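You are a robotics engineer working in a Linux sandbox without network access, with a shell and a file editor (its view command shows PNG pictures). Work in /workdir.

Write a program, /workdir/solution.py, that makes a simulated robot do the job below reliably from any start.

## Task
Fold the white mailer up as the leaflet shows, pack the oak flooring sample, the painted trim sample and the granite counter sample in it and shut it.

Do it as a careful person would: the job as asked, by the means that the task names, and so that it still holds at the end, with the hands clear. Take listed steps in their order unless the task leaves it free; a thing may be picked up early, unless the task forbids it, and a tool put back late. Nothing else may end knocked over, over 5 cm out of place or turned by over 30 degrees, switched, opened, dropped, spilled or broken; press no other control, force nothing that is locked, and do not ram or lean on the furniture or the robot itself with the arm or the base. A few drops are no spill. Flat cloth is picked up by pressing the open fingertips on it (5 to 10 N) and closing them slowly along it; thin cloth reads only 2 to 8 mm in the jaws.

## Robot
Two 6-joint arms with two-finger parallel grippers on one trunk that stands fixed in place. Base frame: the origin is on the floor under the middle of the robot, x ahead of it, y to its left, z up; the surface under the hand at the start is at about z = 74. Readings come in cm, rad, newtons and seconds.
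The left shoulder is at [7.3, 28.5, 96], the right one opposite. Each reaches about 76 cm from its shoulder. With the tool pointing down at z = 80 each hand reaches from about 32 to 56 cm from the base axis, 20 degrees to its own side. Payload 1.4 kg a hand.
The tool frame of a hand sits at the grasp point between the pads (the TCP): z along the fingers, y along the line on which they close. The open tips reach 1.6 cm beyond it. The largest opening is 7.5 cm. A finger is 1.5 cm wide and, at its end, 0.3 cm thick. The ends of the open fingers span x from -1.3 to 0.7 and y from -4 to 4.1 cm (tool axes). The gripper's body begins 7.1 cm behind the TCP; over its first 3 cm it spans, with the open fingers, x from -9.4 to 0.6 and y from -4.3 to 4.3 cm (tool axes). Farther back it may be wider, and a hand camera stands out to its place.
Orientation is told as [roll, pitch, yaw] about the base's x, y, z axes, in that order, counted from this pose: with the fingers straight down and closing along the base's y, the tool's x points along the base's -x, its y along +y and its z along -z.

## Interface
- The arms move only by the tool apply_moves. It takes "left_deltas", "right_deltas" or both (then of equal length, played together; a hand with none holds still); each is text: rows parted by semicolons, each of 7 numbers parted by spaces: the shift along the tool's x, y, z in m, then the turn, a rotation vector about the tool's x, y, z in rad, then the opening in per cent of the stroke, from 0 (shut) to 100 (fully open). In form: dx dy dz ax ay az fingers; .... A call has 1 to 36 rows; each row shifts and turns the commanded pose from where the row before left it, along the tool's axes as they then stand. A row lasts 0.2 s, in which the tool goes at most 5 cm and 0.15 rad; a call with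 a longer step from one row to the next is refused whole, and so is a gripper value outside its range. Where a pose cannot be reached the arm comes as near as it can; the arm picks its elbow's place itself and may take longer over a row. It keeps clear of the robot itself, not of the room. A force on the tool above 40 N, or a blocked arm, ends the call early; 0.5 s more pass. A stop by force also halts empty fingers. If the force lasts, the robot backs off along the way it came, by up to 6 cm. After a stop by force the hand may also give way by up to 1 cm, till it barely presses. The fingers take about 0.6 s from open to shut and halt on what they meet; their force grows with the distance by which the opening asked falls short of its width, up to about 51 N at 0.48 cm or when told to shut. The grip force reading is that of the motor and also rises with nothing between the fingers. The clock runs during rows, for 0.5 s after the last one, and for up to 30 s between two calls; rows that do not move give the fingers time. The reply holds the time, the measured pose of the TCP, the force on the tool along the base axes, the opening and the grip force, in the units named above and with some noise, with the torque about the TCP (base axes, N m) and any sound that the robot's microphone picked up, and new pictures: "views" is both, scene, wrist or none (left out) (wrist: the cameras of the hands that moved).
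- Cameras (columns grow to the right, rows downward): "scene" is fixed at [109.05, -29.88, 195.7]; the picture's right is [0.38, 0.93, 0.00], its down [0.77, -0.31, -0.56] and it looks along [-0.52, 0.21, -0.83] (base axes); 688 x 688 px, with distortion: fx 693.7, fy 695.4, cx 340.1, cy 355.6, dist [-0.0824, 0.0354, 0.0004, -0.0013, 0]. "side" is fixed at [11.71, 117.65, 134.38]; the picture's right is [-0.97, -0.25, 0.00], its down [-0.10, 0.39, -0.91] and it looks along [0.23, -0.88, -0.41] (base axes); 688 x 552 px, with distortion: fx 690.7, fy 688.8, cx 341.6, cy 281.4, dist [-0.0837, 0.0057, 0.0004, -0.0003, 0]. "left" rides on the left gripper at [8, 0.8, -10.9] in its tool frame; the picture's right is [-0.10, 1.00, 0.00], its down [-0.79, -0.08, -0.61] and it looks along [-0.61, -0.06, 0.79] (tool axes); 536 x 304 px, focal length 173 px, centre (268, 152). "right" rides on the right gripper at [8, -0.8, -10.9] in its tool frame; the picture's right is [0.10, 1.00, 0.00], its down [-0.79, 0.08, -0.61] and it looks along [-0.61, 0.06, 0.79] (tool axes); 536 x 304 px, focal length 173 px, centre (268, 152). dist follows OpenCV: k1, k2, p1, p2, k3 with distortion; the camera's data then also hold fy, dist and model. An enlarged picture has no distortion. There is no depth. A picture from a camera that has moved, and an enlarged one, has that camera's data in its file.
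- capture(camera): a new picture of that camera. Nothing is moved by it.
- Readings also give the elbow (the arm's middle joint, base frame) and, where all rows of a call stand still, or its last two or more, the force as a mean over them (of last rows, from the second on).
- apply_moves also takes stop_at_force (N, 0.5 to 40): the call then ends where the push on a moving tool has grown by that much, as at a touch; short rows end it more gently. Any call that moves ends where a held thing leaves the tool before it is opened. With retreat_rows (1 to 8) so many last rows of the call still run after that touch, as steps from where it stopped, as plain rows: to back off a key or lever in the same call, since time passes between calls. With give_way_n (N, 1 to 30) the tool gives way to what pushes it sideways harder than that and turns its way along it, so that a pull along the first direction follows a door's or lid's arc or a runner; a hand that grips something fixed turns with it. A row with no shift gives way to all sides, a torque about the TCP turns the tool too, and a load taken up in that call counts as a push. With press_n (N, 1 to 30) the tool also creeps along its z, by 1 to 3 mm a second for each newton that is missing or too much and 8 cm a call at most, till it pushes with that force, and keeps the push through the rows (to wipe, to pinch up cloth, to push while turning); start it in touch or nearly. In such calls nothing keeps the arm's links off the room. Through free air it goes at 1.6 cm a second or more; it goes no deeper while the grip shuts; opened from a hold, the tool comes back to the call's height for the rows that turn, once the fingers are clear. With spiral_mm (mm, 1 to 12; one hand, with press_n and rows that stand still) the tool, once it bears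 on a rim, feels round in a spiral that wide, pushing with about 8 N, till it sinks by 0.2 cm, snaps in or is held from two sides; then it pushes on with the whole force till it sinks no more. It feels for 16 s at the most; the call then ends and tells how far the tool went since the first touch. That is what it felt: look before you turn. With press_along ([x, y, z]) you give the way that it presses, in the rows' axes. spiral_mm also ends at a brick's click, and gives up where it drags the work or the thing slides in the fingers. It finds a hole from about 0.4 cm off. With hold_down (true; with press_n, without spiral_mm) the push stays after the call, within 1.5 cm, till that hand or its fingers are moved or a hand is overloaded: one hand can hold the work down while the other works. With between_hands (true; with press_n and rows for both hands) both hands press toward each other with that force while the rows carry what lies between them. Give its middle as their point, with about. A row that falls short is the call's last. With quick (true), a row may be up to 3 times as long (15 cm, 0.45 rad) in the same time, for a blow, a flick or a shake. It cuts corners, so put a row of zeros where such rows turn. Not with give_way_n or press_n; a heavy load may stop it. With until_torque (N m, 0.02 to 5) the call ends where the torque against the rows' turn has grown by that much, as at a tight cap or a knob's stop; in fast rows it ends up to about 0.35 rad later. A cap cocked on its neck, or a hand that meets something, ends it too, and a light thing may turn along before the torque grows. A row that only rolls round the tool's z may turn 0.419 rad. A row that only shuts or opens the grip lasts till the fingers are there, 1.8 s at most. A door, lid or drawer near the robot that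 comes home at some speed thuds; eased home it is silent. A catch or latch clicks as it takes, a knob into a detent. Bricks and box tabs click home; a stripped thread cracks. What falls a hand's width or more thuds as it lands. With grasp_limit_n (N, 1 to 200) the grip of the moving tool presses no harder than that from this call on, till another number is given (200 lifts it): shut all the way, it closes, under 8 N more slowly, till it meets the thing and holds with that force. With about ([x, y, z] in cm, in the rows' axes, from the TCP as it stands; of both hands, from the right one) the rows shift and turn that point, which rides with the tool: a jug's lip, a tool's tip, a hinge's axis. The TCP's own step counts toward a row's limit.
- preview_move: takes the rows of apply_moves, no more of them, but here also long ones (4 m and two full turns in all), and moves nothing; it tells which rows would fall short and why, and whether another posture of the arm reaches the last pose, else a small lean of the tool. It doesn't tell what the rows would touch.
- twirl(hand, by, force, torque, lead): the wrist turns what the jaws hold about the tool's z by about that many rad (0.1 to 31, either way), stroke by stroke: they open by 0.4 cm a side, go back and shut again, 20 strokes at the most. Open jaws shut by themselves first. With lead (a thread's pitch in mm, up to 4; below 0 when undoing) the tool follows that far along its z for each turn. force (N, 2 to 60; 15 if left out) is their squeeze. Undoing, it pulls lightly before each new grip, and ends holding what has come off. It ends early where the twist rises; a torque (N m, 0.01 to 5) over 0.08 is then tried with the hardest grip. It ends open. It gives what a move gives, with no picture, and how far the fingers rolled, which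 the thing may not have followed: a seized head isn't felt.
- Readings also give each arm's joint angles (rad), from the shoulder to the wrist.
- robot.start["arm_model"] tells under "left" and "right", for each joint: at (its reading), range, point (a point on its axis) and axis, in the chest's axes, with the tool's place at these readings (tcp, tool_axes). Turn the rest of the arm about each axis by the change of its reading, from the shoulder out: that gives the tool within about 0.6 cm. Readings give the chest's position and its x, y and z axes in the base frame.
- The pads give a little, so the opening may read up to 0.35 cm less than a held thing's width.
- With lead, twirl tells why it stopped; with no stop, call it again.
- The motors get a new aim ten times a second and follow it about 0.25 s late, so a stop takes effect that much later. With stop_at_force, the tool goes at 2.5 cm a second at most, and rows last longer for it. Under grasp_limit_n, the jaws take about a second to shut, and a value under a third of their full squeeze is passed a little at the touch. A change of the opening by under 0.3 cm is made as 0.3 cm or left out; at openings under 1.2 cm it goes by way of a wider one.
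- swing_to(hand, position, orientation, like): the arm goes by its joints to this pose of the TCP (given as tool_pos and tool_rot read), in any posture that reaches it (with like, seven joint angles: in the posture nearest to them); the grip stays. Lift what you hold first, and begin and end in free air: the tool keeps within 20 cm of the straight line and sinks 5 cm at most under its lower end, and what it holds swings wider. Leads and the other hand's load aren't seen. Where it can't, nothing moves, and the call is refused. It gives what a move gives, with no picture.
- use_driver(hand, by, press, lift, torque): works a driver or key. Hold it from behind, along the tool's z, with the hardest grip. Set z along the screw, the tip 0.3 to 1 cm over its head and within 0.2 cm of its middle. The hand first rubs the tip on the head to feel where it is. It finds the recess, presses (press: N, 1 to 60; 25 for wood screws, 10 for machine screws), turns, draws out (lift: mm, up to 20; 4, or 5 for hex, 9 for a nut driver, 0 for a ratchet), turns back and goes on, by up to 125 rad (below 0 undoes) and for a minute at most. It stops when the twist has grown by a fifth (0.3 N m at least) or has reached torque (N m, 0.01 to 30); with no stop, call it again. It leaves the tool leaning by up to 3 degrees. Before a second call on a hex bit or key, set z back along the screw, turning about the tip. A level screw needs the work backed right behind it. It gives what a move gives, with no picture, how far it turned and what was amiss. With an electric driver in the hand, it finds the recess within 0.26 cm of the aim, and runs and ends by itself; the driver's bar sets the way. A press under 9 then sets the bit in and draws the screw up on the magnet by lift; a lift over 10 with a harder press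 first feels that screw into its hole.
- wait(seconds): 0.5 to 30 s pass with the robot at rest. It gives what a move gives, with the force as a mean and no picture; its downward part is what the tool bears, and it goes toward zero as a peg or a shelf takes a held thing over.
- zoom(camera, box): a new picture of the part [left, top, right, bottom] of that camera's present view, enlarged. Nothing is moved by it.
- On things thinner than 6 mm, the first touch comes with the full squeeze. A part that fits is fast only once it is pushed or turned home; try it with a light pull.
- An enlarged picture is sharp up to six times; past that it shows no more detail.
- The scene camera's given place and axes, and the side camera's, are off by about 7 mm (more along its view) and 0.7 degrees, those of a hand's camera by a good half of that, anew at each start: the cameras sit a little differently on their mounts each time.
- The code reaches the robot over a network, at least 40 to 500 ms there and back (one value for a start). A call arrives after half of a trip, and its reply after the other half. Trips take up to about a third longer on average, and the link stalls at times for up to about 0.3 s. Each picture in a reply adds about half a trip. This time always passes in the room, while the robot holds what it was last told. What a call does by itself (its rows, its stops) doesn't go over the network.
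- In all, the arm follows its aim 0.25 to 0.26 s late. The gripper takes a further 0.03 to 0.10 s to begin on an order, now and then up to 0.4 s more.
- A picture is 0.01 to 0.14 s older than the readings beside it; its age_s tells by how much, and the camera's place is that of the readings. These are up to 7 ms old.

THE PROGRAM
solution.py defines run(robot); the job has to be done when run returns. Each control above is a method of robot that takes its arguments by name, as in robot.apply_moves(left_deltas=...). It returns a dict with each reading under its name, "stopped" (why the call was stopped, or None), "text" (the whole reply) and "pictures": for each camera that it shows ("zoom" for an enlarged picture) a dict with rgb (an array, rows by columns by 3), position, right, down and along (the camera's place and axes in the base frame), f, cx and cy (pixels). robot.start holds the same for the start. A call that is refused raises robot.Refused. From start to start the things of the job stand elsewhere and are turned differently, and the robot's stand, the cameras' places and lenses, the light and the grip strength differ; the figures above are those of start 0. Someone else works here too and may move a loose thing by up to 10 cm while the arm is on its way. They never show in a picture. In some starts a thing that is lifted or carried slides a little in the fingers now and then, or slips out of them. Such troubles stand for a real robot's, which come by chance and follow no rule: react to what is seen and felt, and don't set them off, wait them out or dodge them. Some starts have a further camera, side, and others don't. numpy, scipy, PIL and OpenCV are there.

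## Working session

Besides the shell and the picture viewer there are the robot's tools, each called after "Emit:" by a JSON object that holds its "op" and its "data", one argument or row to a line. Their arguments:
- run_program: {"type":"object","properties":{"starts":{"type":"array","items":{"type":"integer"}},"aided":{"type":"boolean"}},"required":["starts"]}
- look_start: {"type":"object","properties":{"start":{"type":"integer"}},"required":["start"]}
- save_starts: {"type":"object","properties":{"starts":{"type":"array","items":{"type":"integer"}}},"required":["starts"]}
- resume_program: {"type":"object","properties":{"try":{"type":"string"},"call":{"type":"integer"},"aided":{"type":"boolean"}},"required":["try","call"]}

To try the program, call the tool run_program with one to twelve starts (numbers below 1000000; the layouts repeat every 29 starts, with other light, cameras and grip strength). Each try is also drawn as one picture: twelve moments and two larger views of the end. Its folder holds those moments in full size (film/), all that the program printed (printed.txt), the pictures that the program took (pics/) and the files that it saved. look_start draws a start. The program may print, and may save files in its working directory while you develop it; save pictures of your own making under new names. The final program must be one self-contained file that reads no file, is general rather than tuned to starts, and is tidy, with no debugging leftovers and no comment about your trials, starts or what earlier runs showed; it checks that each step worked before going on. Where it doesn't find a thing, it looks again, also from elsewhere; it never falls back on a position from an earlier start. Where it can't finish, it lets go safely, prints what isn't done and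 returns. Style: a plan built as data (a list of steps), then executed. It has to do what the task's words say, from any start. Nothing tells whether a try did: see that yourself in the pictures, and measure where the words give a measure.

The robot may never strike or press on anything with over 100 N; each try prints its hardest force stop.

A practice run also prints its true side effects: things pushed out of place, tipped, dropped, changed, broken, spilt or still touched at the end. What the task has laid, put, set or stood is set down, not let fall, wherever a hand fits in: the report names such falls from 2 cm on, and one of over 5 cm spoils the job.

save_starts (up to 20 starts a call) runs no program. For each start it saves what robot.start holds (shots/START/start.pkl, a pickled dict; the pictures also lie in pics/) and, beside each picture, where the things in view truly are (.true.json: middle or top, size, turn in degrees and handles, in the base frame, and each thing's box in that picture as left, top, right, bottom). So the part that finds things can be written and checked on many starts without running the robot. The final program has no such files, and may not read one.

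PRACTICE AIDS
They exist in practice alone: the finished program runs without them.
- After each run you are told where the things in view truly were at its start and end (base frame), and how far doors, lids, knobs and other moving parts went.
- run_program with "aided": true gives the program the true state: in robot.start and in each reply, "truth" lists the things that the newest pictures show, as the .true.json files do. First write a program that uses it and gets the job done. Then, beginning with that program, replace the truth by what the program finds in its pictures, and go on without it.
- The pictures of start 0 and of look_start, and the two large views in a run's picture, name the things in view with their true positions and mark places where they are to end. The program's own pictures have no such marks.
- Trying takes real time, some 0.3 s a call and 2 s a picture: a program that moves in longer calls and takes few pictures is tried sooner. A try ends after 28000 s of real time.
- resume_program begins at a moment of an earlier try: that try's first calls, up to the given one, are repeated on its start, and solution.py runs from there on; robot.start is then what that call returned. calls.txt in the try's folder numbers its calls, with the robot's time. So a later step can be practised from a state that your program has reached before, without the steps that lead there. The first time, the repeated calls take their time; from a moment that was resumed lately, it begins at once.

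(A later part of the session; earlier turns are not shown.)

```bash
cd /workdir/dev; cat src/20_arm.py
```

```text
# ---------------------------------------------------------------- the arms

DOWN = np.diag([-1.0, 1.0, -1.0])
FINGERTIP = vec(0, 0, 1.6)
FULL_GAP = 7.5

Key = namedtuple("Key", "position turn gap push pace lever", defaults=[FINGERTIP])
Key.__doc__ = "A TCP pose, the jaws' gap, the force to exert, the cm per row on the way and the tool's point that exerts it."


class Arm:
    """Kinematics and joint springs of one arm, and what it was last told."""

    UPPER, FORE, KINK, WRIST, TOOL = 26.4, 25.224, 0.2402, 7.41, vec(4.43, 0, 16.61)
    LOW = vec(-2.58, -1.535, 0.035, -1.535, -1.535, -2.059)
    HIGH = vec(2.58, 2.059, 3.054, 1.535, 1.535, 2.059)
    STIFFNESS = vec(7000, 6900, 6300, 1570, 1280, 1120)
    FRICTION = vec(22, 50, 46, 10, 9, 5)

    def __init__(self, side, reply):
        self.side, self.name, self.base = side, NAME[side], vec(6, 30 * side, 96)
        self.offset = np.zeros(6)
        self.trim = np.zeros(6)
        self.lead = np.zeros(6)
        self.adrift = False
        self.read(reply)
        self.take_over(self.gap)
        if np.linalg.norm(rotvec(self.told[1] @ DOWN)) < 0.04:
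            self.told = (self.told[0], DOWN)

    def read(self, reply):
        self.reading = (np.array(reply[self.name + "_tool_pos"], float),
                        Rotation.from_euler("xyz", reply[self.name + "_tool_rot"]).as_matrix() @ DOWN)
        self.joints = self.solve(*self.reading)[0]
        self.gap = reply[self.name + "_gripper_width"]
        self.force = np.array(reply[self.name + "_force"], float)

    @property
    def loaded(self):
        """Whether the jaws are shut on something as wide as a sample."""
        return bool(self.key.gap < 1 and self.gap > 4)

    def take_over(self, gap):
        """Goes on from where the arm stands."""
        self.told = self.reading
        self.key = Key(*self.pose(), gap, np.zeros(3), 3)
        self.aim = self.joints + self.offset

    def fall_back(self, before, after, lack):
        """Goes on from a row that ended so many cm short."""
        (position, turn), self.key, self.aim = after
        step = position - before[0][0]
        self.told, self.adrift = (position - step * min(1, lack / (np.linalg.norm(step) + 1e-9)), turn), True

    def pose(self):
        return self.chain(self.joints + self.offset)[:2]

    def chain(self, q):
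        """The TCP's position and turn, and a point on each joint's axis with that axis."""
        out = vec(np.cos(q[0]), np.sin(q[0]), 0)
        across = vec(-out[1], out[0], 0)

        def ray(angle):
            return np.sin(angle) * out + np.cos(angle) * Z

        shoulder = self.base + 2 * out
        elbow = shoulder + self.UPPER * ray(q[1])
        pitch = elbow + self.FORE * ray(q[1] + q[2] - self.KINK)
        link, yaw_axis = ray(q[1:4].sum()), ray(q[1:4].sum() + np.pi / 2)
        wrist = pitch + self.WRIST * link
        z = np.cos(q[4]) * link + np.sin(q[4]) * cross(yaw_axis, link)
        x = np.cos(q[5]) * yaw_axis + np.sin(q[5]) * cross(z, yaw_axis)
        turn = np.column_stack([x, cross(z, x), z])
        return (wrist + turn @ self.TOOL, turn, np.array([self.base, shoulder, elbow, pitch, wrist, wrist]),
                np.array([Z, across, across, across, yaw_axis, z]))

    def solve(self, position, turn):
        """The joint angles of a pose, and by how many rad they keep off the nearest limit."""
        wrist, z = position - turn @ self.TOOL - self.base, turn[:, 2]
        swing = np.arctan2(wrist[1], wrist[0])
        out = vec(np.cos(swing), np.sin(swing), 0)
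        yaw = -np.arcsin(np.clip(z @ vec(-out[1], out[0], 0), -1, 1))
        dip = np.arctan2(z @ out, z[2]) % (2 * np.pi)
        yaw_axis = np.cos(dip) * out - np.sin(dip) * Z
        roll = np.arctan2(turn[:, 0] @ cross(z, yaw_axis), turn[:, 0] @ yaw_axis)
        far, high = wrist @ out - 2 - self.WRIST * np.sin(dip), wrist[2] - self.WRIST * np.cos(dip)
        span = np.hypot(far, high)
        bend = np.arccos(np.clip((span ** 2 - self.UPPER ** 2 - self.FORE ** 2) / (2 * self.UPPER * self.FORE), -1, 1))
        lift = np.arctan2(far, high) - np.arctan2(self.FORE * np.sin(bend), self.UPPER + self.FORE * np.cos(bend))
        q = vec(swing, lift, bend + self.KINK, dip - lift - bend - self.KINK, yaw, roll)
        return q, min((q - self.LOW).min(), (self.HIGH - q).min(), (self.UPPER + self.FORE - span) / 10)

    def torques(self, q, key):
        position, turn, points, axes = self.chain(q)
        return np.cross(axes, position + turn @ key.lever - points) @ key.push

    def row(self, key):
        """The row that brings the true hand to the key, allowing for soft joints and their friction."""
        q = self.solve(key.position, key.turn)[0]
        slack = self.FRICTION / self.STIFFNESS
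        self.lead = np.clip(self.lead + q - self.aim, -slack, slack)
        order = q - self.offset + self.trim + self.lead + self.torques(q, key) / self.STIFFNESS
        position, turn = self.chain(np.clip(order, self.LOW + 0.01, self.HIGH - 0.01))[:2]
        shift, spin = self.told[1].T @ (position - self.told[0]), rotvec(self.told[1].T @ turn)
        shift, spin = (np.round(v * min(1, most / (np.linalg.norm(v) + 1e-9)), 5)
                       for v, most in ((shift / 100, 0.049), (spin, 0.148)))
        self.told = (self.told[0] + self.told[1] @ shift * 100, self.told[1] @ rotation(spin))
        self.key, self.aim = key, q
        return " ".join("%.5f" % v for v in (*shift, *spin)) + " %.1f" % min(100, 100 * key.gap / FULL_GAP)

    def between(self, keys):
        """One key for each row on straight lines through the keys."""
        rows, last = [], self.key
        for key in keys:
            spin = rotvec(last.turn.T @ key.turn)
            count = int(max(1, *np.ceil([np.linalg.norm(key.position - last.position) / key.pace - 1e-6,
                                         np.linalg.norm(spin) / 0.13, np.linalg.norm(key.push - last.push) / 6,
                                         abs(key.gap - last.gap) / 2.6])))
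            for share in np.arange(1, count + 1) / count:
                position, gap, push = (a + (b - a) * share for a, b in (
                    (last.position, key.position), (last.gap, key.gap), (last.push, key.push)))
                rows.append(key._replace(position=position, turn=last.turn @ rotation(spin * share), gap=gap, push=push))
            last = key
        return rows

    def swing(self, start, end):
        """Keys from one pose to another by the joints."""
        a, b = self.solve(start.position, start.turn)[0], self.solve(end.position, end.turn)[0]
        coarse = [self.chain(q)[:2] for q in np.linspace(a, b, 9)]
        count = int(1 + 8 * max(max(np.linalg.norm(p - q) / 4.2, np.linalg.norm(rotvec(r.T @ s)) / 0.125)
                                for (p, r), (q, s) in zip(coarse, coarse[1:])))
        return [Key(*self.chain(a + (b - a) * share)[:2], start.gap + (end.gap - start.gap) * share, end.push, 4.5)
                for share in np.arange(1, count + 1) / count]


class Rig:
    """Plays keys on the two arms."""

    def __init__(self, robot):
        self.robot, self.reply, self.clicks = robot, robot.start, 0
        self.arms = {side: Arm(side, robot.start) for side in SIDES}

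    def take(self, reply):
        self.reply = reply
        self.clicks += (reply.get("heard") or "").count("click")
        for arm in self.arms.values():
            arm.read(reply)
        return reply

    def move(self, paths, carrying=False, **options):
        """Plays a list of keys on each of the given sides, together.

        Card that gives way in the jaws ends a call like a lost load; unless a load is carried, the move goes on.
        """
        rows = {side: self.arms[side].between(keys) for side, keys in paths.items()}
        count = max(map(len, rows.values()))
        rows = {side: keys + keys[-1:] * (count - len(keys)) for side, keys in rows.items()}
        for first in range(0, count, 36):
            deltas, trail = {}, {}
            for side, keys in rows.items():
                arm = self.arms[side]
                trail[side], texts = [(arm.told, arm.key, arm.aim)], []
                for key in keys[first:first + 36]:
                    texts.append(arm.row(key))
                    trail[side].append((arm.told, arm.key, arm.aim))
                deltas[NAME[side] + "_deltas"] = ";".join(texts)
            reply = self.take(self.robot.apply_moves(**deltas, **options))
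            if reply["stopped"]:
                for side, arm in self.arms.items():
                    arm.told, arm.adrift = arm.reading, True
                    if side in rows:
                        arm.take_over(arm.key.gap)
                given = re.search(r"row (\d+).*held thing left", reply["stopped"])
                if carrying or not given:
                    raise Trouble(reply["stopped"])
                done = min(first + int(given[1]), count - 1)
                rest = {side: [arm.key] for side, arm in self.arms.items() if arm.key.push.any()}
                for side, keys in rows.items():
                    self.arms[side].key, rest[side] = keys[done], keys[done:]
                return self.move(rest, count == 1, **options)
            short = re.findall(r"(left|right) hand out of reach.*?row (\d+).*?short by ([\d.]+) cm", reply["text"])
            if short:
                row = min(int(number) for _, number, _ in short)
                for side in rows:
                    lack = sum(float(cm) for name, _, cm in short if name == NAME[side])
                    self.arms[side].fall_back(trail[side][row - 1], trail[side][row], lack)
                raise Trouble("the %s hand fell short" % short[0][0])

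    def settle(self, side):
        """In free air, takes up what the arm lacks to its key. After a stop, it is the last order that is in doubt."""
        arm = self.arms[side]
        if arm.adrift:
            arm.told, arm.adrift = arm.chain(arm.joints + arm.trim + arm.lead)[:2], False
        elif arm.aim[2] > 0.75:
            arm.trim = np.clip(arm.trim + 0.4 * (arm.aim - arm.joints - arm.offset), -0.05, 0.05)

    def wait(self, seconds):
        self.take(self.robot.wait(seconds=seconds))
```

```bash
cd /workdir/dev; cat src/40_hands.py
```

```text
# ---------------------------------------------------------------- moves in the mailer's frame

def tool(heading=0, lean=0, bank=0):
    """A turn of the left tool: about the vertical, then fingers forward, then fingers toward its right."""
    return about(Z, heading) @ about(Y, -lean) @ about(X, -bank) @ DOWN


def moved(key, start, end):
    """The key as it lies once the mailer has gone from one place to another."""
    turn = about(Z, end[2] - start[2])
    return key._replace(position=vec(*end[:2], 0) + turn @ (key.position - vec(*start[:2], 0)), turn=turn @ key.turn)


def apart(place, other):
    return np.linalg.norm((place - other) * (1, 1, 0.25))


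BEAM = corners(13, np.arange(-38, 39, 1.5), (85, 88.5, 92))
HAND_BOXES = np.array([((-2.5, -1, -0.4), (0.6, 1, 1.6)), ((-5, -1.5, -2.5), (0.6, 1.5, -0.4)),
                       ((-9.4, -2.1, -5.6), (0.6, 2.1, -3.5)), ((-9.4, -4.3, -7.8), (0.6, 4.3, -5.6)),
                       ((-8, -3.2, -27), (-1.2, 3.2, -7.8)), ((-2, -1.8, -13), (9.8, 1.8, -10.6))])


def clearance(key, points):
    """How near the hand at a key comes to any of the points."""
    local = ((points - key.position) @ key.turn)[:, None]
    low, high = (HAND_BOXES[:, end] + way * key.gap / 2 * np.outer(np.arange(6) < 3, Y) for end, way in ((0, -1), (1, 1)))
    return np.linalg.norm(np.maximum(0, np.maximum(low - local, local - high)), axis=2).min(initial=99)


BASE = np.zeros(3)
LOOKOUTS = (((35, 36, 25), 0, 10), ((30, 14, 24), 0, 0), ((26, 42, 24), 30, 0), ((36, 22, 26), 0, 22))
LETTING_GO = {"front wall": (3, (0, 3, 6)), "back ear": (3, (-1, 0, 6)), "side": (3, (-2, 0, 8)),
              "lid": (3, (0, 11, 3)), "wing": (5, (0, 11, 2))}


class Hands:
    """The moves that the steps are made of."""

    def __init__(self, robot):
        self.rig = Rig(robot)
        self.arms, self.eyes = self.rig.arms, Eyes(self.rig)
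        self.holds, self.attempt = {}, 0

    def frame(self, side, place=None):
        """The matrix and origin that take the mailer's frame, mirrored for the right side, to the base."""
        x, y, heading = self.eyes.place if place is None else place
        return about(Z, heading) @ np.diag([1, side, 1]), vec(x, y, TABLE)

    def key(self, side, at, turn, gap=0, finger=0, push=(0, 0, 0), pace=3, place=None):
        """The key with the fingertips' middle (or the pad of finger +1 or -1) at a point."""
        axes, origin = self.frame(side, place)
        position = origin + axes @ (vec(*at) - turn @ (FINGERTIP + finger * gap / 2 * Y))
        return Key(position, axes @ turn @ np.diag([1, side, 1]), gap, axes @ vec(*push), pace)

    def tip(self, side, finger=0):
        """Where the fingertips have got to."""
        arm, (axes, origin) = self.arms[side], self.frame(side)
        position, turn = arm.pose()
        return axes.T @ (position + turn @ (FINGERTIP + side * finger * arm.gap / 2 * Y) - origin)

    def ease(self, side, *keys):
        """The least room that the keys leave to the joints' limits and the robot's beam; below 0 where there is none."""
        return min(min(10 * self.arms[side].solve(key.position, key.turn)[1] - 0.7, clearance(key, BEAM) - 4.3) for key in keys)

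    def expect(self, side, **creases):
        for name, (angle, spread) in creases.items():
            self.eyes.expect(sided(side, name.replace("_", " ")), angle, spread)

    def look(self, side=None, **creases):
        """Looks, with the creases just worked at about (angle, spread). A mailer that is held can't have gone astray."""
        self.expect(side, **creases)
        require(self.eyes.look() or self.holds, "the mailer is not to be seen")

    def move(self, side, *keys, **options):
        self.rig.move({side: keys}, **options)

    def route(self, side, key, height):
        """Keys that go up to the height, swing over and come down to the key."""
        arm = self.arms[side]
        start, end = (k._replace(position=vec(*k.position[:2], max(k.position[2], TABLE + height + 1.6)),
                                 push=np.zeros(3), pace=4) for k in (arm.key, key))
        return [arm.key._replace(push=np.zeros(3))] * 2 * bool(arm.key.push.any()) + [start] + arm.swing(start, end) + [key]

    def travel(self, keys, height=9):
        """Brings the hands to keys in free air."""
        self.release(*keys)
        paths = {side: self.route(side, key, height) for side, key in keys.items()}
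        if len(paths) == 2:
            shifts = [key.position[1] - self.arms[side].key.position[1] for side, key in keys.items()]
            behind = RIGHT if sum(shifts) > 0 else LEFT
            paths[behind] = [self.arms[behind].key] * int(min(6, abs(sum(shifts)) / 4)) + paths[behind]
        self.rig.move(paths)
        for side in keys:
            self.rig.settle(side)

    def reach(self, keys, height=9):
        """Travels to keys by the mailer and looks; follows it if it has been moved meanwhile."""
        before = self.eyes.place
        self.travel(keys, height)
        self.look()
        if apart(before, self.eyes.place) > 2:
            self.travel({side: moved(key, before, self.eyes.place) for side, key in keys.items()}, height)
            self.look()

    def rest_key(self, side):
        x, y, _ = self.eyes.place
        return self.key(side, (-11, 37, 16), tool(-10, 10), FULL_GAP, place=(max(x, 38), y, 0))

    def rest(self, height):
        self.travel({side: self.rest_key(side) for side in SIDES}, height)

    def survey(self, *names):
        """Looks over the table from one place after another for the mailer and these samples; gives those not found."""
        self.eyes.tables = []
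        for number, (at, heading, lean) in enumerate(LOOKOUTS):
            self.travel({side: self.key(side, at, tool(heading, lean), FULL_GAP, place=BASE) for side in SIDES})
            missing = [] if self.eyes.survey() else ["mailer"]
            if number:
                missing += [name for name in names if not self.eyes.find(name, self.eyes.tables, vec(40, 0), 100)]
                if not missing:
                    break
        return missing

    def locate(self, *names):
        missing = self.survey(*names)
        require(not missing, "no sight of the " + " and the ".join(missing))

    def let_go(self, side, gap, away):
        """Eases off where the hand stands, opens it and takes it away."""
        arm = self.arms[side]
        key = Key(*arm.pose(), arm.key.gap, np.zeros(3), 3)
        self.move(side, key, key._replace(gap=gap), key._replace(gap=gap), key._replace(gap=gap, position=key.position + away))

    def release(self, *sides):
        for side in sides:
            if side in self.holds:
                gap, away = LETTING_GO[self.holds.pop(side)]
                self.let_go(side, gap, self.frame(side)[0] @ away)

    def holding(self, side, part):
        return self.holds.get(side) == part and self.arms[side].gap > 0.12

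    def note_hold(self, side, part, least, most):
        require(least < self.arms[side].gap < most, "the %s is not in the jaws" % part)
        self.holds[side] = part

    def carry(self, sides, place):
        """Takes the mailer to a place with the hands that grip it."""
        start = self.eyes.place
        self.rig.move({side: [moved(self.arms[side].key, start, on)._replace(push=-3 * Z, pace=1.2)
                              for on in np.linspace(start, place, 5)[1:]] for side in sides})
        self.eyes.expect_at(place)
        self.look()

    def press_keys(self, side, at, turn, force):
        """The keys above a point of the flat card, on it and pressing on it."""
        return (self.key(side, (*at, 2.5), turn), self.key(side, (*at, CARD), turn, pace=0.8),
                self.key(side, (*at, CARD), turn, push=-force * Z))

    def arrive(self, side, key, height=9, hold=((4, 6), tool(-10, 5, 15), 20)):
        """Brings one hand to a key in free air, and the other down on the blank's floor unless it is there already."""
        other, (above, _, pressing) = self.arms[-side].key, self.press_keys(-side, *hold)
        if other.push.any() and np.linalg.norm(other.position - pressing.position) < 1.2:
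            self.reach({side: key}, height)
        else:
            before = self.eyes.place
            self.reach({side: key, -side: above}, height)
            require(apart(before, self.eyes.place) < 2.5, "the blank has been moved")
            self.move(-side, *self.press_keys(-side, *hold)[1:])

    def lift_edge(self, side, hinge, width):
        """Presses a pad against a side flap's edge and swings it upright, while the other hand holds the blank.

        A short first stroke leaves the edge a little off the table, where the pad gets a sure purchase on it.
        """
        def key(at, **more):
            return self.key(side, at, turn, 5.5, 1, **more)

        def preload():
            return [key(edge, push=-share * press * Y - 3.5 * Z, pace=0.8) for share in (0, 0.5, 1)]

        def swung(angle, load=1):
            ray, onward = vec(0, cos(angle), sin(angle)), vec(0, -sin(angle), cos(angle))
            push = np.interp(angle, (0, 10), (-1, 1.5)) * onward - np.interp(angle, (20, 60), (press, 3)) * ray
            return key(edge - width * Y + np.interp(angle, (70, 105), (width, width - 1)) * ray, push=load * push, pace=5)

        edge, press, turn = vec(*hinge, 0) + width * Y, 7.5, tool(0, 0, (11, 8, 14, 11, 6, 17)[self.attempt % 6])
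        self.arrive(side, key(edge + 1.4 * Y + 2.6 * Z))
        self.move(side, key(edge + 1.4 * Y - 0.2 * Z, pace=1.4), key(edge + 1.4 * Y, push=-3 * Z), *preload())
        edge = self.tip(side, 1) - max(0, (self.tip(side, 1) - edge)[1] - 0.3) * Y
        self.move(side, *map(swung, (0, 5, 10, 16, 22)), swung(22, 0), key(edge + Y + Z), key(edge + Y),
                  key(edge + Y, push=-3 * Z), *preload(), *map(swung, (0, 7, 16, 32, 46, 61, 75, 90, 90, 90, 90)),
                  swung(90, 0), key(edge - width * Y + vec(0, 1.5, 14), pace=2))

    def crease(self, side, hinge, flat, normal, radius, turn, start, end, dwell, force, overlap=0):
        """Keys that push a flap round its hinge with the shut fingers, keep it there and let it come back.

        While the flap is too low for the tips to get under it, its edge lies `overlap` up the fingers.
        """
        def key(angle, push, pace=1.4):
            ray, onward = cos(angle) * flat + sin(angle) * normal, cos(angle) * normal - sin(angle) * flat
            at = hinge + radius * ray - 0.6 * onward
            if overlap and turn[:, 2] @ onward < 0:
                at = at + overlap * (ray + turn[:, 2])
            return self.key(side, at, turn, push=push * onward, pace=pace)

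        keys = [key(angle, force) for angle in np.linspace(start, end, 2 + int((end - start) / 20))]
        return keys + keys[-1:] * round(dwell / 0.2) + [key(end - 20, 0), key(end - 40, 0)]
```

```bash
cd /workdir/dev; cat -n src/50_steps.py | sed -n 1,300p
```

```text
     1	# ---------------------------------------------------------------- the steps
     2	
     3	HANDLE = 56
     4	
     5	
     6	class Job(Tidier):
     7	    """Each step goes on from the state that it finds, and ends by checking its result."""
     8	
     9	    def __init__(self, robot):
    10	        super().__init__(robot)
    11	        self.locked = set()
    12	
    13	    def lay_out_blank(self, slack=2.5):
    14	        """Has the flat blank at the place for the folding, with room round it."""
    15	        if self.attempt > 1:
    16	            self.locate(*SAMPLES)
    17	            self.make_room()
    18	        for go in range(7):
    19	            if apart(self.eyes.place, self.work) < (1 + go / 8 if go else slack):
    20	                return
    21	            self.slide_blank()
    22	        raise Trouble("the blank does not follow the fingers")
    23	
    24	    def slide_blank(self):
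    25	        """Drags the blank by a fingertip on each side."""
    26	        def path(side, at, turn):
    27	            return [self.key(side, (*at, CARD), turn, push=-8 * Z, pace=2, place=place) for place in places]
    28	
    29	        def stance(side):
    30	            stances = [((along, 13), tool(heading, lean)) for along in (0, 4, -4) for heading, lean in ((-65, 10), (-90, 10), (-40, 25))]
    31	            return max(stances, key=lambda choice: min(1, self.ease(side, *path(side, *choice)[::len(places) - 1])))
    32	
    33	        count = 3 + int(apart(self.eyes.place, self.work) / 1.2)
    34	        places = way(self.eyes.place, self.work, count)
    35	        stances = {side: stance(side) for side in SIDES}
    36	        self.reach({side: self.press_keys(side, *stances[side], 8)[0] for side in SIDES})
    37	        places, paths = way(self.eyes.place, self.work, count), {}
    38	        for side in SIDES:
    39	            keys = path(side, *stances[side])
    40	            pulled = [key._replace(push=key.push + 6.5 * unit(key.position - last.position + 1e-6)) for last, key in zip(keys, keys[1:])]
    41	            eased = keys[-1]._replace(push=np.zeros(3))
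    42	            paths[side] = [*self.press_keys(side, *stances[side], 8)[1:], *pulled, pulled[-1], eased, eased,
    43	                           eased._replace(position=eased.position + 5 * Z)]
    44	        self.rig.move(paths)
    45	        self.eyes.expect_at(0.25 * places[0] + 0.75 * self.work)
    46	        self.look()
    47	
    48	    def fold_back_ear(self, side):
    49	        """Lifts a back ear and lays it over, so that it comes to rest upright."""
    50	        self.lay_out_blank()
    51	        if self.eyes.angle("back ear", side) < 26:
    52	            self.lift_edge(side, (8.4 - 0.5 * (self.attempt % 3), 9), 4.85)
    53	            self.look(side, back_ear=(35, 22))
    54	            require(self.eyes.angle("back ear", side) > 26, "the ear stays down")
    55	        turn, hinge = tool(0, 12, 25), vec(8.4, 9, 0.15)
    56	        self.arrive(side, self.key(side, hinge + (0, 6, 6), turn), 7)
    57	        self.move(side, self.key(side, hinge + (0, 6, 1), turn, pace=2),
    58	                  *self.crease(side, hinge, Y, Z, 3.6, turn, 30, 172, 1.6, 2, 1.2), self.key(side, hinge + (0, 0, 8), turn))
    59	        self.look(side, back_ear=(78, 22))
    60	        require(self.eyes.angle("back ear", side) > 72, "the ear springs back")
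    61	
    62	    def lift_inner_wall(self, side):
    63	        if self.eyes.inner_rise(side) < 25:
    64	            self.lay_out_blank()
    65	            self.lift_edge(side, (0, 16.9), 6.9)
    66	            self.look(side, wall_top=(16, 8), inner_wall=(20, 20))
    67	            require(self.eyes.inner_rise(side) > 25, "the inner wall stays down")
    68	
    69	    def flap_key(self, side, angle, along, gap, pitch=0, slide=0, **more):
    70	        """The key with the jaws on an inner wall that stands at an angle, with the floor tipped about its front crease."""
    71	        tip, hinge = about(Y, -pitch), vec(-5.4, 0, 0.15)
    72	        at = vec(2, 16.9 + along * cos(angle), 0.4 + along * sin(angle))
    73	        return self.key(side, hinge + tip @ (at - hinge) + slide * X, tip @ tool(0, 0, 90 - angle), gap, **more)
    74	
    75	    def take_inner_wall(self, side):
    76	        def by_edge(beyond, **more):
    77	            return self.key(side, edge - beyond * turn[:, 2], turn, 4.5, **more)
    78	
    79	        rise, turn = max(self.eyes.inner_rise(side), 33), tool(0, 0, 90 - HANDLE)
    80	        edge = vec(2, 16.9 + 6.9 * cos(rise), 0.3 + 6.9 * sin(rise))
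    81	        self.arrive(side, by_edge(3), 11)
    82	        self.move(side, by_edge(-1.6, pace=1.6), self.flap_key(side, HANDLE, 3.2, 4.5, pace=1),
    83	                  *[self.flap_key(side, HANDLE, 2.4, 0)] * 3, self.flap_key(side, HANDLE, 2.4, 0, push=-2 * Z), grasp_limit_n=60)
    84	        require(self.arms[side].gap > 0.12, "the inner wall is not in the jaws")
    85	
    86	    def crease_front_wall(self):
    87	        """Tips the floor forward by a side flap, so that the table bends the front wall."""
    88	        side = SIDES[self.attempt % 4 < 2]
    89	        self.lift_inner_wall(side)
    90	        self.lay_out_blank()
    91	        self.take_inner_wall(side)
    92	        self.travel({-side: self.rest_key(-side)})
    93	        most = 49.4 - self.eyes.place[0]
    94	        keys = [self.flap_key(side, HANDLE, 2.4, 0, pitch, min(most, 3 * sin(2 * pitch) + 33 * (1 - cos(pitch))), push=-3 * Z, pace=1.8)
    95	                for pitch in np.linspace(0, 72, 13)]
    96	        ending = [self.flap_key(side, 42, along, gap, 0, 0.7) for along, gap in ((2.4, 0), (2.4, 3), (2.4, 3), (9.5, 3))]
    97	        self.move(side, *keys, *keys[-1:] * 7, *keys[::-1], *ending)
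    98	        self.eyes.expect_at(self.eyes.place + (0.7, 0, 0))
    99	        self.look(side, front_wall=(27, 14), wall_top=(12, 8), inner_wall=(28, 13))
   100	        require(self.eyes.angle("front wall") > 20, "the front wall stays down")
   101	
   102	    def wall_key(self, side, height, gap, **more):
   103	        """The key with the jaws over the upright front wall's top edge."""
   104	        return self.key(side, (-5.4, 5.3, height), tool(-90, 41), gap, **more)
   105	
   106	    def stand_front_wall(self):
   107	        """Bends the front wall well past upright with the near finger's pad, so that it stays standing."""
   108	        def key(angle, shift=(0, 0, 0), force=3, pace=1.4):
   109	            ray, onward = vec(-cos(angle), 0, sin(angle)), vec(sin(angle), 0, cos(angle))
   110	            at = vec(-5.4, 5, 0.15) + (7.06 * ray - 2 * Z if angle < 90 else 5.06 * ray) - 0.15 * onward + shift
   111	            return self.key(LEFT, at, tool(-90, 30), np.interp(angle, (45, 110), (7, 3.2)), -1,
   112	                            push=force * (onward - np.interp(angle, (40, 70), (1, 0)) * ray), pace=pace)
   113	
   114	        if self.eyes.angle("front wall") < 20:
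   115	            self.crease_front_wall()
   116	        self.lay_out_blank()
   117	        start = max(self.eyes.angle("front wall"), 27)
   118	        self.arrive(LEFT, key(start, (-1.3, 0, 6), 0, 3), 10, ((4.2, 4), tool(-10, 5, 24), 21))
   119	        self.move(LEFT, key(start, (-1.3, 0, 0), 0, 2), key(start, force=0), *map(key, np.linspace(start, 145, 8)), *[key(145)] * 3)
   120	        on_ears = self.tip(LEFT, -1)[2]
   121	        for force in range(14, 32, 2):
   122	            self.move(LEFT, *[key(145)._replace(push=force * self.frame(LEFT)[0] @ vec(0.3, 0, -0.95))] * 3)
   123	            if on_ears - self.tip(LEFT, -1)[2] > 1.1:
   124	                break
   125	        self.rig.wait(4)
   126	        self.move(LEFT, key(145), key(145), key(130, force=0), key(100, force=0), self.wall_key(LEFT, 5.4, 5, pace=1.5))
   127	        for side in SIDES:
   128	            self.expect(side, front_ear=(-32, 18))
   129	        self.look(front_wall=(88, 20))
   130	        require(self.eyes.angle("front wall") > 86 - 3 * self.attempt, "the front wall springs back")
   131	
   132	    def hold_front_wall(self, side):
   133	        if self.holding(side, "front wall"):
   134	            return
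   135	        if np.linalg.norm(self.arms[side].key.position - self.wall_key(side, 5.4, 5).position) > 1.5:
   136	            self.reach({side: self.wall_key(side, 10, 5)})
   137	        self.move(side, self.wall_key(side, 5.4, 5, pace=2), *[self.wall_key(side, 5.4, 0)] * 2,
   138	                  self.wall_key(side, 5.4, 0, push=-7 * Z), grasp_limit_n=40)
   139	        self.note_hold(side, "front wall", 0.12, 0.6)
   140	        self.expect(side, front_wall=(90, 3))
   141	
   142	    def fold_front_ear(self, side):
   143	        self.hold_front_wall(-side)
   144	        turn, hinge = tool(-90, 46, 8), vec(-5.7, 9, 4.2)
   145	        start = min(-42, self.eyes.angle("front ear", side))
   146	        behind = hinge + about(Z, -start) @ vec(-2.3, 3.4, 0)
   147	        self.reach({side: self.key(side, behind + 6 * Z, turn)})
   148	        self.move(side, self.key(side, behind, turn, pace=2),
   149	                  *self.crease(side, hinge, Y, X, 3.4, turn, start, 160, 2.0, 1.5), self.key(side, hinge + (3, 3, 6), turn))
   150	        self.look(side, front_ear=(80, 25))
   151	        require(self.eyes.angle("front ear", side) > 72, "the ear springs back")
   152	
   153	    def take_back_ear(self, side):
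   154	        def key(gap, back=0, **more):
   155	            wall, turn = self.eyes.angle("back wall"), tool(0, 5)
   156	            at = vec(5.4, 9, 0.15) + about(Y, -wall) @ vec(4.2, 0, 2.3)
   157	            return self.key(side, at - back * turn[:, 2], turn, gap, **more)
   158	
   159	        self.reach({side: key(4, 5)})
   160	        self.move(side, key(4, 4), key(4, pace=1.5), key(0), key(0), grasp_limit_n=60)
   161	        self.note_hold(side, "back ear", 0.12, 0.6)
   162	
   163	    def swing_back_wall(self, side, goal):
   164	        """Turns the back wall to an angle by the ear in the jaws."""
   165	        def key(angle):
   166	            turn = about(-axes[:, 1] * side, angle - wall)
   167	            return Key(hinge + turn @ (held.position - hinge), turn @ held.turn, 0, -(3 + angle / 20) * Z, 1)
   168	
   169	        wall, held, (axes, origin) = self.eyes.angle("back wall"), self.arms[side].key, self.frame(side)
   170	        hinge = origin + axes @ vec(5.4, 0, 0.15)
   171	        self.move(side, *map(key, np.linspace(wall, goal, 2 + int(abs(goal - wall) / 7))))
   172	        self.look(back_wall=(goal, 5))
   173	
   174	    def raise_back_wall(self):
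   175	        """Takes the back wall up hand over hand by its ears, and leaves the right hand holding it."""
   176	        if not self.holding(RIGHT, "back ear"):
   177	            if not self.holding(LEFT, "back ear"):
   178	                self.hold_front_wall(RIGHT)
   179	                self.take_back_ear(LEFT)
   180	                self.swing_back_wall(LEFT, 48)
   181	            self.take_back_ear(RIGHT)
   182	            self.carry(SIDES, self.bench)
   183	        if LEFT in self.holds:
   184	            self.release(LEFT)
   185	            self.move(LEFT, self.scoop_key(LEFT, 24, 12, 10, 48, pace=4))
   186	        if abs(self.eyes.angle("back wall") - 90) > 4:
   187	            self.swing_back_wall(RIGHT, 90)
   188	        require(self.holding(RIGHT, "back ear") and abs(self.eyes.angle("back wall") - 90) < 5, "the back wall is not upright")
   189	
   190	    def scoop_key(self, side, y, z, lean, bank, gap=0, pace=1.2, **more):
   191	        """The key with the inner finger's tip at a point of the side's cross-section."""
   192	        return self.key(side, (0.8, y, z), about(X, -bank) @ tool(0, lean), gap, -1, pace=pace, **more)
   193	
   194	    def raise_side(self, side):
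   195	        """Lifts the outer wall by the foot of the inner one, gets under it and pushes it upright."""
   196	        def by_foot(angle):
   197	            ray = vec(0, cos(angle), sin(angle))
   198	            return self.scoop_key(side, *(vec(0, 9.33, 0.15) + 8.1 * ray)[1:], 10, 48, push=-3 * ray)
   199	
   200	        if self.eyes.angle("outer wall", side) < 18:
   201	            edge = 16.9 + 6.9 * cos(max(25, self.eyes.inner_rise(side)))
   202	            self.reach({side: self.scoop_key(side, edge + 2.5, 3.5, 10, 48)}, 10)
   203	            self.move(side, self.scoop_key(side, edge + 1, 0.9, 10, 48), self.scoop_key(side, 18.6, 0.8, 10, 48),
   204	                      *map(by_foot, (5, 15, 25, 35, 45, 55, 65, 65)),
   205	                      self.scoop_key(side, 17.5, 5.5, 10, 48), self.scoop_key(side, 18, 1.6, 10, 48))
   206	            self.look(side, outer_wall=(22, 13))
   207	            require(self.eyes.angle("outer wall", side) > 12, "the side wall stays down")
   208	        else:
   209	            self.reach({side: self.scoop_key(side, 22, 3.5, 10, 48)}, 14)
   210	            self.move(side, self.scoop_key(side, 18, 1.6, 10, 48))
   211	        self.move(side, *(self.scoop_key(side, *point) for point in (
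   212	            (15.2, 1.2, 10, 48), (14.7, 3.7, 16, 56), (13.6, 6.8, 24, 64, 3), (11.8, 10, 34, 64, 6.4),
   213	            (8.8, 10.9, 42, 58, 7), (6, 10, 42, 50, 6.4))))
   214	        self.look(side, outer_wall=(78, 25), wall_top=(self.eyes.angle("wall top", side) + 5, 8),
   215	                  inner_wall=(self.eyes.angle("inner wall", side) + 15, 15))
   216	        require(self.eyes.angle("outer wall", side) > 55, "the side wall has not come up")
   217	
   218	    def ridge_key(self, side, z, gap, force=0, **more):
   219	        """The key with the jaws astride a rolled side and the palm toward its ridge."""
   220	        return self.key(side, (1.5, 9, z), tool(0, 42), gap, push=-force * Z, **more)._replace(lever=vec(0.6, 0, -5.6))
   221	
   222	    def seat_side(self, side):
   223	        """Squeezes the inner wall over its slots and presses the ridge down in a light grip, till both tabs click home."""
   224	        def press(gap, force, rows=1):
   225	            return [self.ridge_key(side, 2.2, gap, force, pace=1)] * rows
   226	
   227	        def home():
   228	            return self.rig.clicks - before >= 2
   229	
   230	        before = self.rig.clicks
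   231	        self.expect(side, outer_wall=(70, 20), wall_top=(45, 15), inner_wall=(85, 20))
   232	        self.move(side, self.ridge_key(side, 3.2, 3, pace=1), *press(2.6, 4), grasp_limit_n=60)
   233	        for force, grip in ((4, 5), (12, 3), (0, 8), (18, 2), (8, 5), (15, 10)):
   234	            self.move(side, *press(0, force, 7), grasp_limit_n=60)
   235	            self.move(side, *press(0, force, 2), *press(0, 27, 7), grasp_limit_n=grip)
   236	            if not home():
   237	                self.move(side, *press(1.4, 27, 4))
   238	            if home():
   239	                break
   240	            self.move(side, *press(2.4, 19, 5), *press(2.4, 8), grasp_limit_n=60)
   241	        require(home(), "the tabs do not click home")
   242	        self.locked.add(side)
   243	        self.move(side, *press(2, 27, 4), *press(2, 12), *press(0, 12, 4), grasp_limit_n=25)
   244	        self.note_hold(side, "side", 0.5, 1.5)
   245	
   246	    def hold_side(self, side):
   247	        if not self.holding(side, "side"):
   248	            self.reach({side: self.ridge_key(side, 9, 3)}, 11)
   249	            self.move(side, self.ridge_key(side, 3.5, 3, pace=1.5), *[self.ridge_key(side, 3.5, 0)] * 3,
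   250	                      self.ridge_key(side, 3.5, 0, 6), grasp_limit_n=25)
   251	            self.note_hold(side, "side", 0.5, 1.5)
   252	
   253	    def lock_side(self, side):
   254	        """Rolls a side over both ears and locks it, while the other hand holds the mailer."""
   255	        if side in self.locked:
   256	            return
   257	        if -side in self.locked:
   258	            self.hold_side(-side)
   259	        else:
   260	            self.raise_back_wall()
   261	        self.raise_side(side)
   262	        self.move(side, *(self.scoop_key(side, y, z, 42, bank, gap) for y, z, bank, gap in (
   263	            (4.8, 8.3, 34, 5.8), (4.4, 6.3, 16, 5.4), (5.2, 4.6, 5, 4.4))))
   264	        self.look(side, outer_wall=(90, 5), wall_top=(27, 10), inner_wall=(100, 10))
   265	        self.seat_side(side)
   266	        self.look(side, outer_wall=(90, 2), wall_top=(87, 2), inner_wall=(93, 2), front_ear=(90, 2), back_ear=(90, 2))
   267	
   268	    def place_box(self, slack=3):
   269	        """Has the open box standing free, where both hands reach it."""
   270	        if apart(self.eyes.place, self.bench) > slack:
   271	            if not self.holds:
   272	                self.hold_side(self.side_of(self.eyes.place))
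   273	            self.carry(list(self.holds), self.bench)
   274	        if self.holds:
   275	            self.release(*SIDES)
   276	            self.look()
   277	        require(min(self.eyes.angle("outer wall", side) for side in SIDES) > 75, "a side has come open")
   278	
   279	    def lies_in_box(self, name):
   280	        """Whether a sample that has left the jaws over the box is nowhere on the table."""
   281	        return name in self.survey(name) or (np.abs(seen_from(self.eyes.place, self.eyes.samples[name][:2])) < (6, 9)).all()
   282	
   283	    def lay_in(self, name):
   284	        grip = self.hover(name, PACKING_LEANS)
   285	        if grip is None:
   286	            self.shift(name, self.needed_room())
   287	            raise Trouble("the %s lies awkwardly" % name)
   288	        require(apart(self.eyes.place, self.bench) < 4, "the box has been moved")
   289	        beside = grip._replace(place=vec(*placed((-1, 20 * grip.side), self.eyes.place), self.eyes.place[2]))
   290	        self.grasp(name, grip)
   291	        self.convey(name, grip.side, *self.skim(grip, beside))
   292	        self.rig.settle(grip.side)
   293	        self.look()
   294	        require(apart(self.eyes.place, self.bench) < 4, "the box has been moved")
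   295	        above, inside = (grip._replace(place=self.eyes.place, bank=bank) for bank in (16, 8))
   296	        beside, gap = beside._replace(bank=16), SAMPLES[name].width + 0.5
   297	        self.convey(name, grip.side, self.grip_key(beside, 9, 0))
   298	        self.over_box = True
   299	        self.convey(name, grip.side, self.grip_key(above, 9, 0), self.grip_key(above, 5, 0, pace=1.8))
   300	        self.set_down(name, inside, CARD + THICKNESS * (len(SAMPLES) - len(self.eyes.samples)), gap)
```

```bash
cd /workdir/dev; cat -n src/50_steps.py | sed -n 300,500p; cat src/60_plan.py
```

```text
   300	        self.set_down(name, inside, CARD + THICKNESS * (len(SAMPLES) - len(self.eyes.samples)), gap)
   301	        self.move(grip.side, self.grip_key(inside, 4.5, gap, pace=2), self.grip_key(above, 6.5, gap, pace=2),
   302	                  self.grip_key(above, 9, gap), self.grip_key(beside, 9, gap))
   303	
   304	    def pack(self, name):
   305	        """Lays a sample in the box, on top of those that are there."""
   306	        self.place_box()
   307	        if not (self.over_box and self.lies_in_box(name)):
   308	            self.over_box = False
   309	            self.lay_in(name)
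   310	        self.over_box = False
   311	        del self.eyes.samples[name]
   312	
   313	    def on_lid(self, tilt, bend, beyond, y):
   314	        """A point on the tuck, or for `beyond` below 0 on the lid, with the lid tilted forward from upright."""
   315	        angle = tilt + bend * (beyond > 0)
   316	        hinge = vec(5.4, y, 7.2)
   317	        return hinge + 10.39 * vec(-sin(tilt), 0, cos(tilt)) + beyond * vec(-sin(angle), 0, cos(angle))
   318	
   319	    def lid_tilt(self):
   320	        return self.eyes.angle("back wall") + self.eyes.angle("lid") - 90
   321	
   322	    def hold_lid(self, side):
   323	        """Clamps the lid's edge together with the flat wing beside it."""
   324	        def clamp(tilt, y, gap, **more):
   325	            return self.key(side, self.on_lid(tilt, 0, -6.3, y), about(Y, -tilt) @ tool(-89, 73), gap, **more)
   326	
   327	        self.reach({side: clamp(self.lid_tilt(), 16, 5), -side: self.wing_key(-side, -15, 10, 1)}, 14)
   328	        tilt = self.lid_tilt()
   329	        self.move(side, clamp(tilt, 7.2, 5, pace=2), *[clamp(tilt, 7.2, 0)] * 3, clamp(0, 7.2, 0, push=-5 * Z), grasp_limit_n=200)
   330	        self.note_hold(side, "lid", 0.12, 0.6)
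   331	        self.look(lid=(0, 4))
   332	
   333	    def wing_key(self, side, angle, radius, gap, **more):
   334	        """The key with the jaws' front finger at an angle round a wing's hinge."""
   335	        turn, height = tool(np.interp(angle, (60, 140), (-78, -89)), 70), np.interp(angle, (100, 150), (12.2, 11.4))
   336	        return self.key(side, (5.4 - radius * sin(angle), 8.2 + radius * cos(angle), height), turn, gap, -1, **more)
   337	
   338	    def watch_key(self, side):
   339	        """The key from which a hand's camera sees the standing lid's flaps."""
   340	        return self.key(side, (-1, 17, 21), tool(-75, 62), 6)
   341	
   342	    def sweep(self, side, key, goals, force):
   343	        """Pushes a flap of the lid from angle to angle, harder while the finger lags; a hand that holds the lid pushes back."""
   344	        def braced(key):
   345	            return held._replace(push=-key.push * (1, 1, 0.5), lever=held.turn.T @ (key.position - held.position))
   346	
   347	        held, least, most, stage = self.arms[-side].key, 0.75 * force, 1.7 * force, 0
   348	        for _ in range(len(goals) + 4):
   349	            keys = [key(angle, force) for angle in (goals[stage] - 10, goals[stage])]
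   350	            self.rig.move({side: keys, **({-side: list(map(braced, keys))} if -side in self.holds else {})})
   351	            lag = (keys[-1].position - self.arms[side].pose()[0]) @ unit(keys[-1].push)
   352	            force, stage = np.clip(force + 1.3 * lag, least, most), stage + (lag < 1)
   353	            if stage == len(goals):
   354	                break
   355	        return {-side: [held]}
   356	
   357	    def pinch_wing(self, side):
   358	        """Sweeps a wing forward with one finger and squeezes it against the lid."""
   359	        def key(angle, force):
   360	            radius, gap = np.interp(angle, (60, 130), (4.3, 3.5)), np.interp(angle, (10, 35, 60, 85, 110, 130), (0, 2, 5, 6, 6, 5))
   361	            return self.wing_key(side, angle, radius, gap, push=force * vec(-cos(angle), -sin(angle), 0), pace=1.2)
   362	
   363	        if self.holding(side, "wing"):
   364	            return
   365	        start = self.wing_key(side, -15, 10, 1)
   366	        if np.linalg.norm(self.arms[side].key.position - start.position) > 3:
   367	            self.reach({side: start}, 14)
   368	        behind = np.clip(self.eyes.angle("wing", side), -20, 0)
   369	        self.move(side, self.wing_key(side, behind - 15, 8, 1), key(behind - 20, 0), key(5, 0))
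   370	        eased = self.sweep(side, key, (35, 65, 95, 125), 2.5)
   371	        self.rig.move({side: [self.wing_key(side, 160, 3, 2.4, pace=1), *[self.wing_key(side, 174, 3, 0)] * 6], **eased}, grasp_limit_n=40)
   372	        self.note_hold(side, "wing", 0.4, 1.5)
   373	        self.expect(side, wing=(172, 3), lid=(0, 4))
   374	
   375	    def fold_tuck(self):
   376	        """Sweeps the tuck forward and down with one finger and squeezes it against the lid, which the right hand holds."""
   377	        def key(bend, radius, force=0, gap=None, aside=0, pace=1.4):
   378	            turn = tool(np.interp(bend, (70, 130), (-80, -89)), 70)
   379	            gap = np.interp(bend, (20, 80), (2, 6.6)) if gap is None else gap
   380	            return self.key(LEFT, self.on_lid(0, bend, radius, aside + np.interp(bend, (100, 150), (3.6, 5.2))), turn, gap, -1,
   381	                            push=force * vec(-cos(bend), 0, -sin(bend)), pace=pace)
   382	
   383	        if not self.holding(RIGHT, "wing"):
   384	            self.place_box(6)
   385	            if self.eyes.angle("wing", LEFT) < 45:
   386	                self.hold_lid(LEFT)
   387	            self.pinch_wing(RIGHT)
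   388	        self.release(LEFT)
   389	        self.carry((RIGHT,), self.bench)
   390	        behind = min(0, self.lid_tilt() * 3.4 + self.eyes.angle("tuck")) - 25
   391	        self.reach({LEFT: key(behind, 5.2, aside=9, pace=3)}, 20)
   392	        self.move(LEFT, key(behind, 5.2, pace=2), key(-5, 5.2))
   393	        eased = self.sweep(LEFT, lambda bend, force: key(bend, np.interp(bend, (20, 100), (5, 3.7)), force), (25, 50, 75, 100, 125), 6)
   394	        self.rig.move({LEFT: [key(145, 3.4, 3, 3.4, pace=0.8), key(165, 3, 1, 1.4, pace=0.8), *[key(174, 2.8, 0, 0)] * 20], **eased},
   395	                      grasp_limit_n=30)
   396	        pinched = 0.4 < self.arms[LEFT].gap < 3.8
   397	        self.move(LEFT, key(150, 3.4, 0, 3.5), key(120, 4.4, 0, 6), key(80, 5, 0, 6), key(80, 5, 0, 6, 11, 3), self.watch_key(LEFT))
   398	        self.look(tuck=(82, 12) if pinched else (60, 30))
   399	        require(self.eyes.angle("tuck") > (60 if pinched else 74), "the tuck springs back")
   400	
   401	    def fold_wings(self):
   402	        for side in (RIGHT, LEFT):
   403	            self.pinch_wing(side)
   404	        self.rig.wait(3)
   405	        self.holds.clear()
   406	        self.rig.move({side: [self.wing_key(side, 130, 3.4, 5, pace=1.5), self.wing_key(side, 90, 4, 6), self.wing_key(side, 30, 9, 6),
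   407	                              self.watch_key(side)] for side in SIDES})
   408	        for side in SIDES:
   409	            self.expect(side, wing=(100, 13))
   410	        self.look()
   411	        require(min(self.eyes.angle("wing", side) for side in SIDES) > 65, "a wing springs back")
   412	        self.square_wings()
   413	
   414	    def square_wings(self):
   415	        """Draws the over-bent wings back by their free edges; the creases' friction leaves them where they are put."""
   416	        def key(side, angle, back=0, pace=1):
   417	            turn, edge = tool(-20, 70), vec(5.4 - 6.05 * sin(angle), 8.2 + 6.05 * cos(angle), 12.8)
   418	            return self.key(side, edge - 0.75 * Y + (1.7 - back) * turn[:, 2], turn, pace=pace)
   419	
   420	        aside = {side: self.key(side, (-3.5, 12, 15), tool(-45, 68)) for side in SIDES}
   421	        self.rig.move({side: [aside[side], key(side, 114, 4.3, 2)] for side in SIDES})
   422	        self.look()
   423	        for goal in 3 * self.attempt + vec(94, 91, 88, 85):
   424	            bent = [side for side in SIDES if self.eyes.angle("wing", side) > 96]
   425	            if bent:
   426	                self.rig.move({side: [key(side, 114), *[key(side, goal, pace=0.6)] * 3, key(side, 114), key(side, 114, 4.3, 2)]
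   427	                               for side in bent})
   428	                for side in bent:
   429	                    self.expect(side, wing=(96, 5))
   430	                self.look()
   431	        self.rig.move({side: [aside[side], self.watch_key(side)] for side in SIDES})
   432	        require(min(self.eyes.angle("wing", side) for side in SIDES) > 87, "a wing stands out too far")
   433	
   434	    def lid_key(self, tilt, roll, lean, gap=FULL_GAP, **more):
   435	        """The key with the back finger on the lid's outside."""
   436	        turn = tool(-78, lean) @ about(Z, roll)
   437	        return self.key(LEFT, self.on_lid(tilt, 0, -3.3, 5.3) + 0.15 * Z - 0.55 * turn[:, 0], turn, gap, 1, **more)
   438	
   439	    def lower_lid(self):
   440	        """Brings the lid down with one finger on its back, while the other steers the tuck in behind the front wall."""
   441	        def straddle(tilt, bend, down=3.3, y=5.3, slack=0, **more):
   442	            ends = self.on_lid(tilt, bend, -3.3, y), self.on_lid(tilt, bend, down, y)
   443	            fingers, span = tool(-78, 70)[:, 2], ends[0] - ends[1]
   444	            span = span - Y * (span @ fingers) / fingers[1]
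   445	            turn = np.column_stack([cross(unit(span), fingers), unit(span), fingers])
   446	            gap = min(FULL_GAP, np.linalg.norm(span) + 0.35 + slack)
   447	            return self.key(LEFT, sum(ends) / 2 - (0.55 + slack / 2) * turn[:, 0], turn, gap, **more)
   448	
   449	        beside = {LEFT: straddle(self.lid_tilt(), self.eyes.angle("tuck"), y=13, slack=2), RIGHT: self.wing_key(RIGHT, 30, 14, 6)}
   450	        self.reach(beside, 9)
   451	        tilt, bend = self.lid_tilt(), self.eyes.angle("tuck")
   452	        self.move(LEFT, straddle(tilt, bend, slack=2, pace=2), straddle(tilt, bend))
   453	        force, stages = 4.5, [((12, 100), (24, 110)), ((36, 116), (46, 120, 3.2)), ((56, 122, 3), (64, 122, 2.7))]
   454	        for _ in range(6):
   455	            keys = [straddle(*point, pace=1, push=force * vec(-0.25, 0, -1)) for point in stages[0]]
   456	            self.move(LEFT, *keys)
   457	            lag = self.arms[LEFT].pose()[0][2] - keys[-1].position[2]
   458	            self.expect(LEFT, lid=(stages[0][-1][0], 7), tuck=(stages[0][-1][1], 10))
   459	            self.eyes.look()
   460	            force = np.clip(force + 1.5 * lag, 2, 10)
   461	            stages = stages[1:] if lag < 0.7 else [stages[0][-1:]] + stages[1:]
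   462	            if not stages:
   463	                break
   464	        down = dict(pace=0.8, push=-force * Z)
   465	        self.move(LEFT, straddle(71, 114, 2.2, **down), self.lid_key(76, 10, 66, 5.5, **down),
   466	                  self.lid_key(83, -5, 58, **down), self.lid_key(90, -10, 45, **down))
   467	
   468	    def shut_lid(self):
   469	        if self.lid_tilt() < 72:
   470	            self.lower_lid()
   471	        else:
   472	            self.reach({LEFT: self.lid_key(50, -10, 45)}, 14)
   473	            self.move(LEFT, self.lid_key(90, -10, 45, pace=1))
   474	        self.move(LEFT, *[self.lid_key(90, -10, 45, push=-12 * Z)] * 10, self.lid_key(90, -10, 45),
   475	                  self.key(LEFT, (-3, 8, 14), tool(-78, 45), FULL_GAP, pace=1.5))
   476	        self.expect(LEFT, lid=(85, 22), tuck=(92, 8))
   477	        self.rest(14)
   478	        self.look()
   479	        require(self.lid_tilt() > 78, "the lid springs up")
   480	
   481	    def back_off(self, give_up=False):
   482	        """Takes the hands that hold nothing, or both, away from the work, and sees how things stand."""
   483	        self.put_back()
   484	        if give_up:
   485	            self.release(*SIDES)
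   486	        for side, arm in self.arms.items():
   487	            if not self.holding(side, self.holds.get(side, "nothing")):
   488	                self.holds.pop(side, None)
   489	                if arm.key.position[2] < TABLE + 22:
   490	                    self.let_go(side, min(FULL_GAP, arm.gap + (0.8 if arm.gap > 4 else 2.5)), 4 * Z - 5 * arm.key.turn[:, 2])
   491	        if not (give_up or self.eyes.look() or self.holds):
   492	            self.locate()
   493	
   494	
# ---------------------------------------------------------------- the plan

Step = namedtuple("Step", "what action arguments tries", defaults=[(), 4])

PLAN = [
    Step("find the mailer and the samples", Job.choose_places, tries=2),
    Step("make room for the folding", Job.make_room, tries=6),
    Step("lay out the blank", Job.lay_out_blank, (1,)),
    Step("crease the left back ear", Job.fold_back_ear, (LEFT,), 8),
    Step("crease the left inner wall", Job.lift_inner_wall, (LEFT,), 8),
    Step("crease the right back ear", Job.fold_back_ear, (RIGHT,), 8),
    Step("crease the right inner wall", Job.lift_inner_wall, (RIGHT,), 8),
    Step("stand the front wall up", Job.stand_front_wall, tries=6),
    Step("fold the right front ear in", Job.fold_front_ear, (RIGHT,)),
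    Step("fold the left front ear in", Job.fold_front_ear, (LEFT,)),
    Step("raise the back wall", Job.raise_back_wall),
    Step("roll the left side over and lock it", Job.lock_side, (LEFT,)),
    Step("roll the right side over and lock it", Job.lock_side, (RIGHT,)),
    Step("stand the box free", Job.place_box, (1,)),
    *(Step("pack the " + name, Job.pack, (name,), 6) for name in SAMPLES),
    Step("fold the tuck", Job.fold_tuck),
    Step("fold the wings", Job.fold_wings),
    Step("shut the lid", Job.shut_lid),
]


def perform(job, step, troubles):
    """Tries a step till its check holds; gives what was last amiss, or None."""
    for job.attempt in range(step.tries):
        try:
            if job.attempt:
                job.back_off()
            return step.action(job, *step.arguments)
        except troubles as trouble:
            amiss = str(trouble)
    return amiss


def run(robot):
    job, troubles = Job(robot), (Trouble, robot.Refused)
    for number, step in enumerate(PLAN):
        amiss = perform(job, step, troubles)
        if amiss:
            perform(job, Step("let go", Job.back_off, (True,), 2), troubles)
            print("Could not %s: %s. Not done: %s." % (step.what, amiss, "; ".join(left.what for left in PLAN[number:])))
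            return
    print("The mailer is folded, packed and shut.")
```

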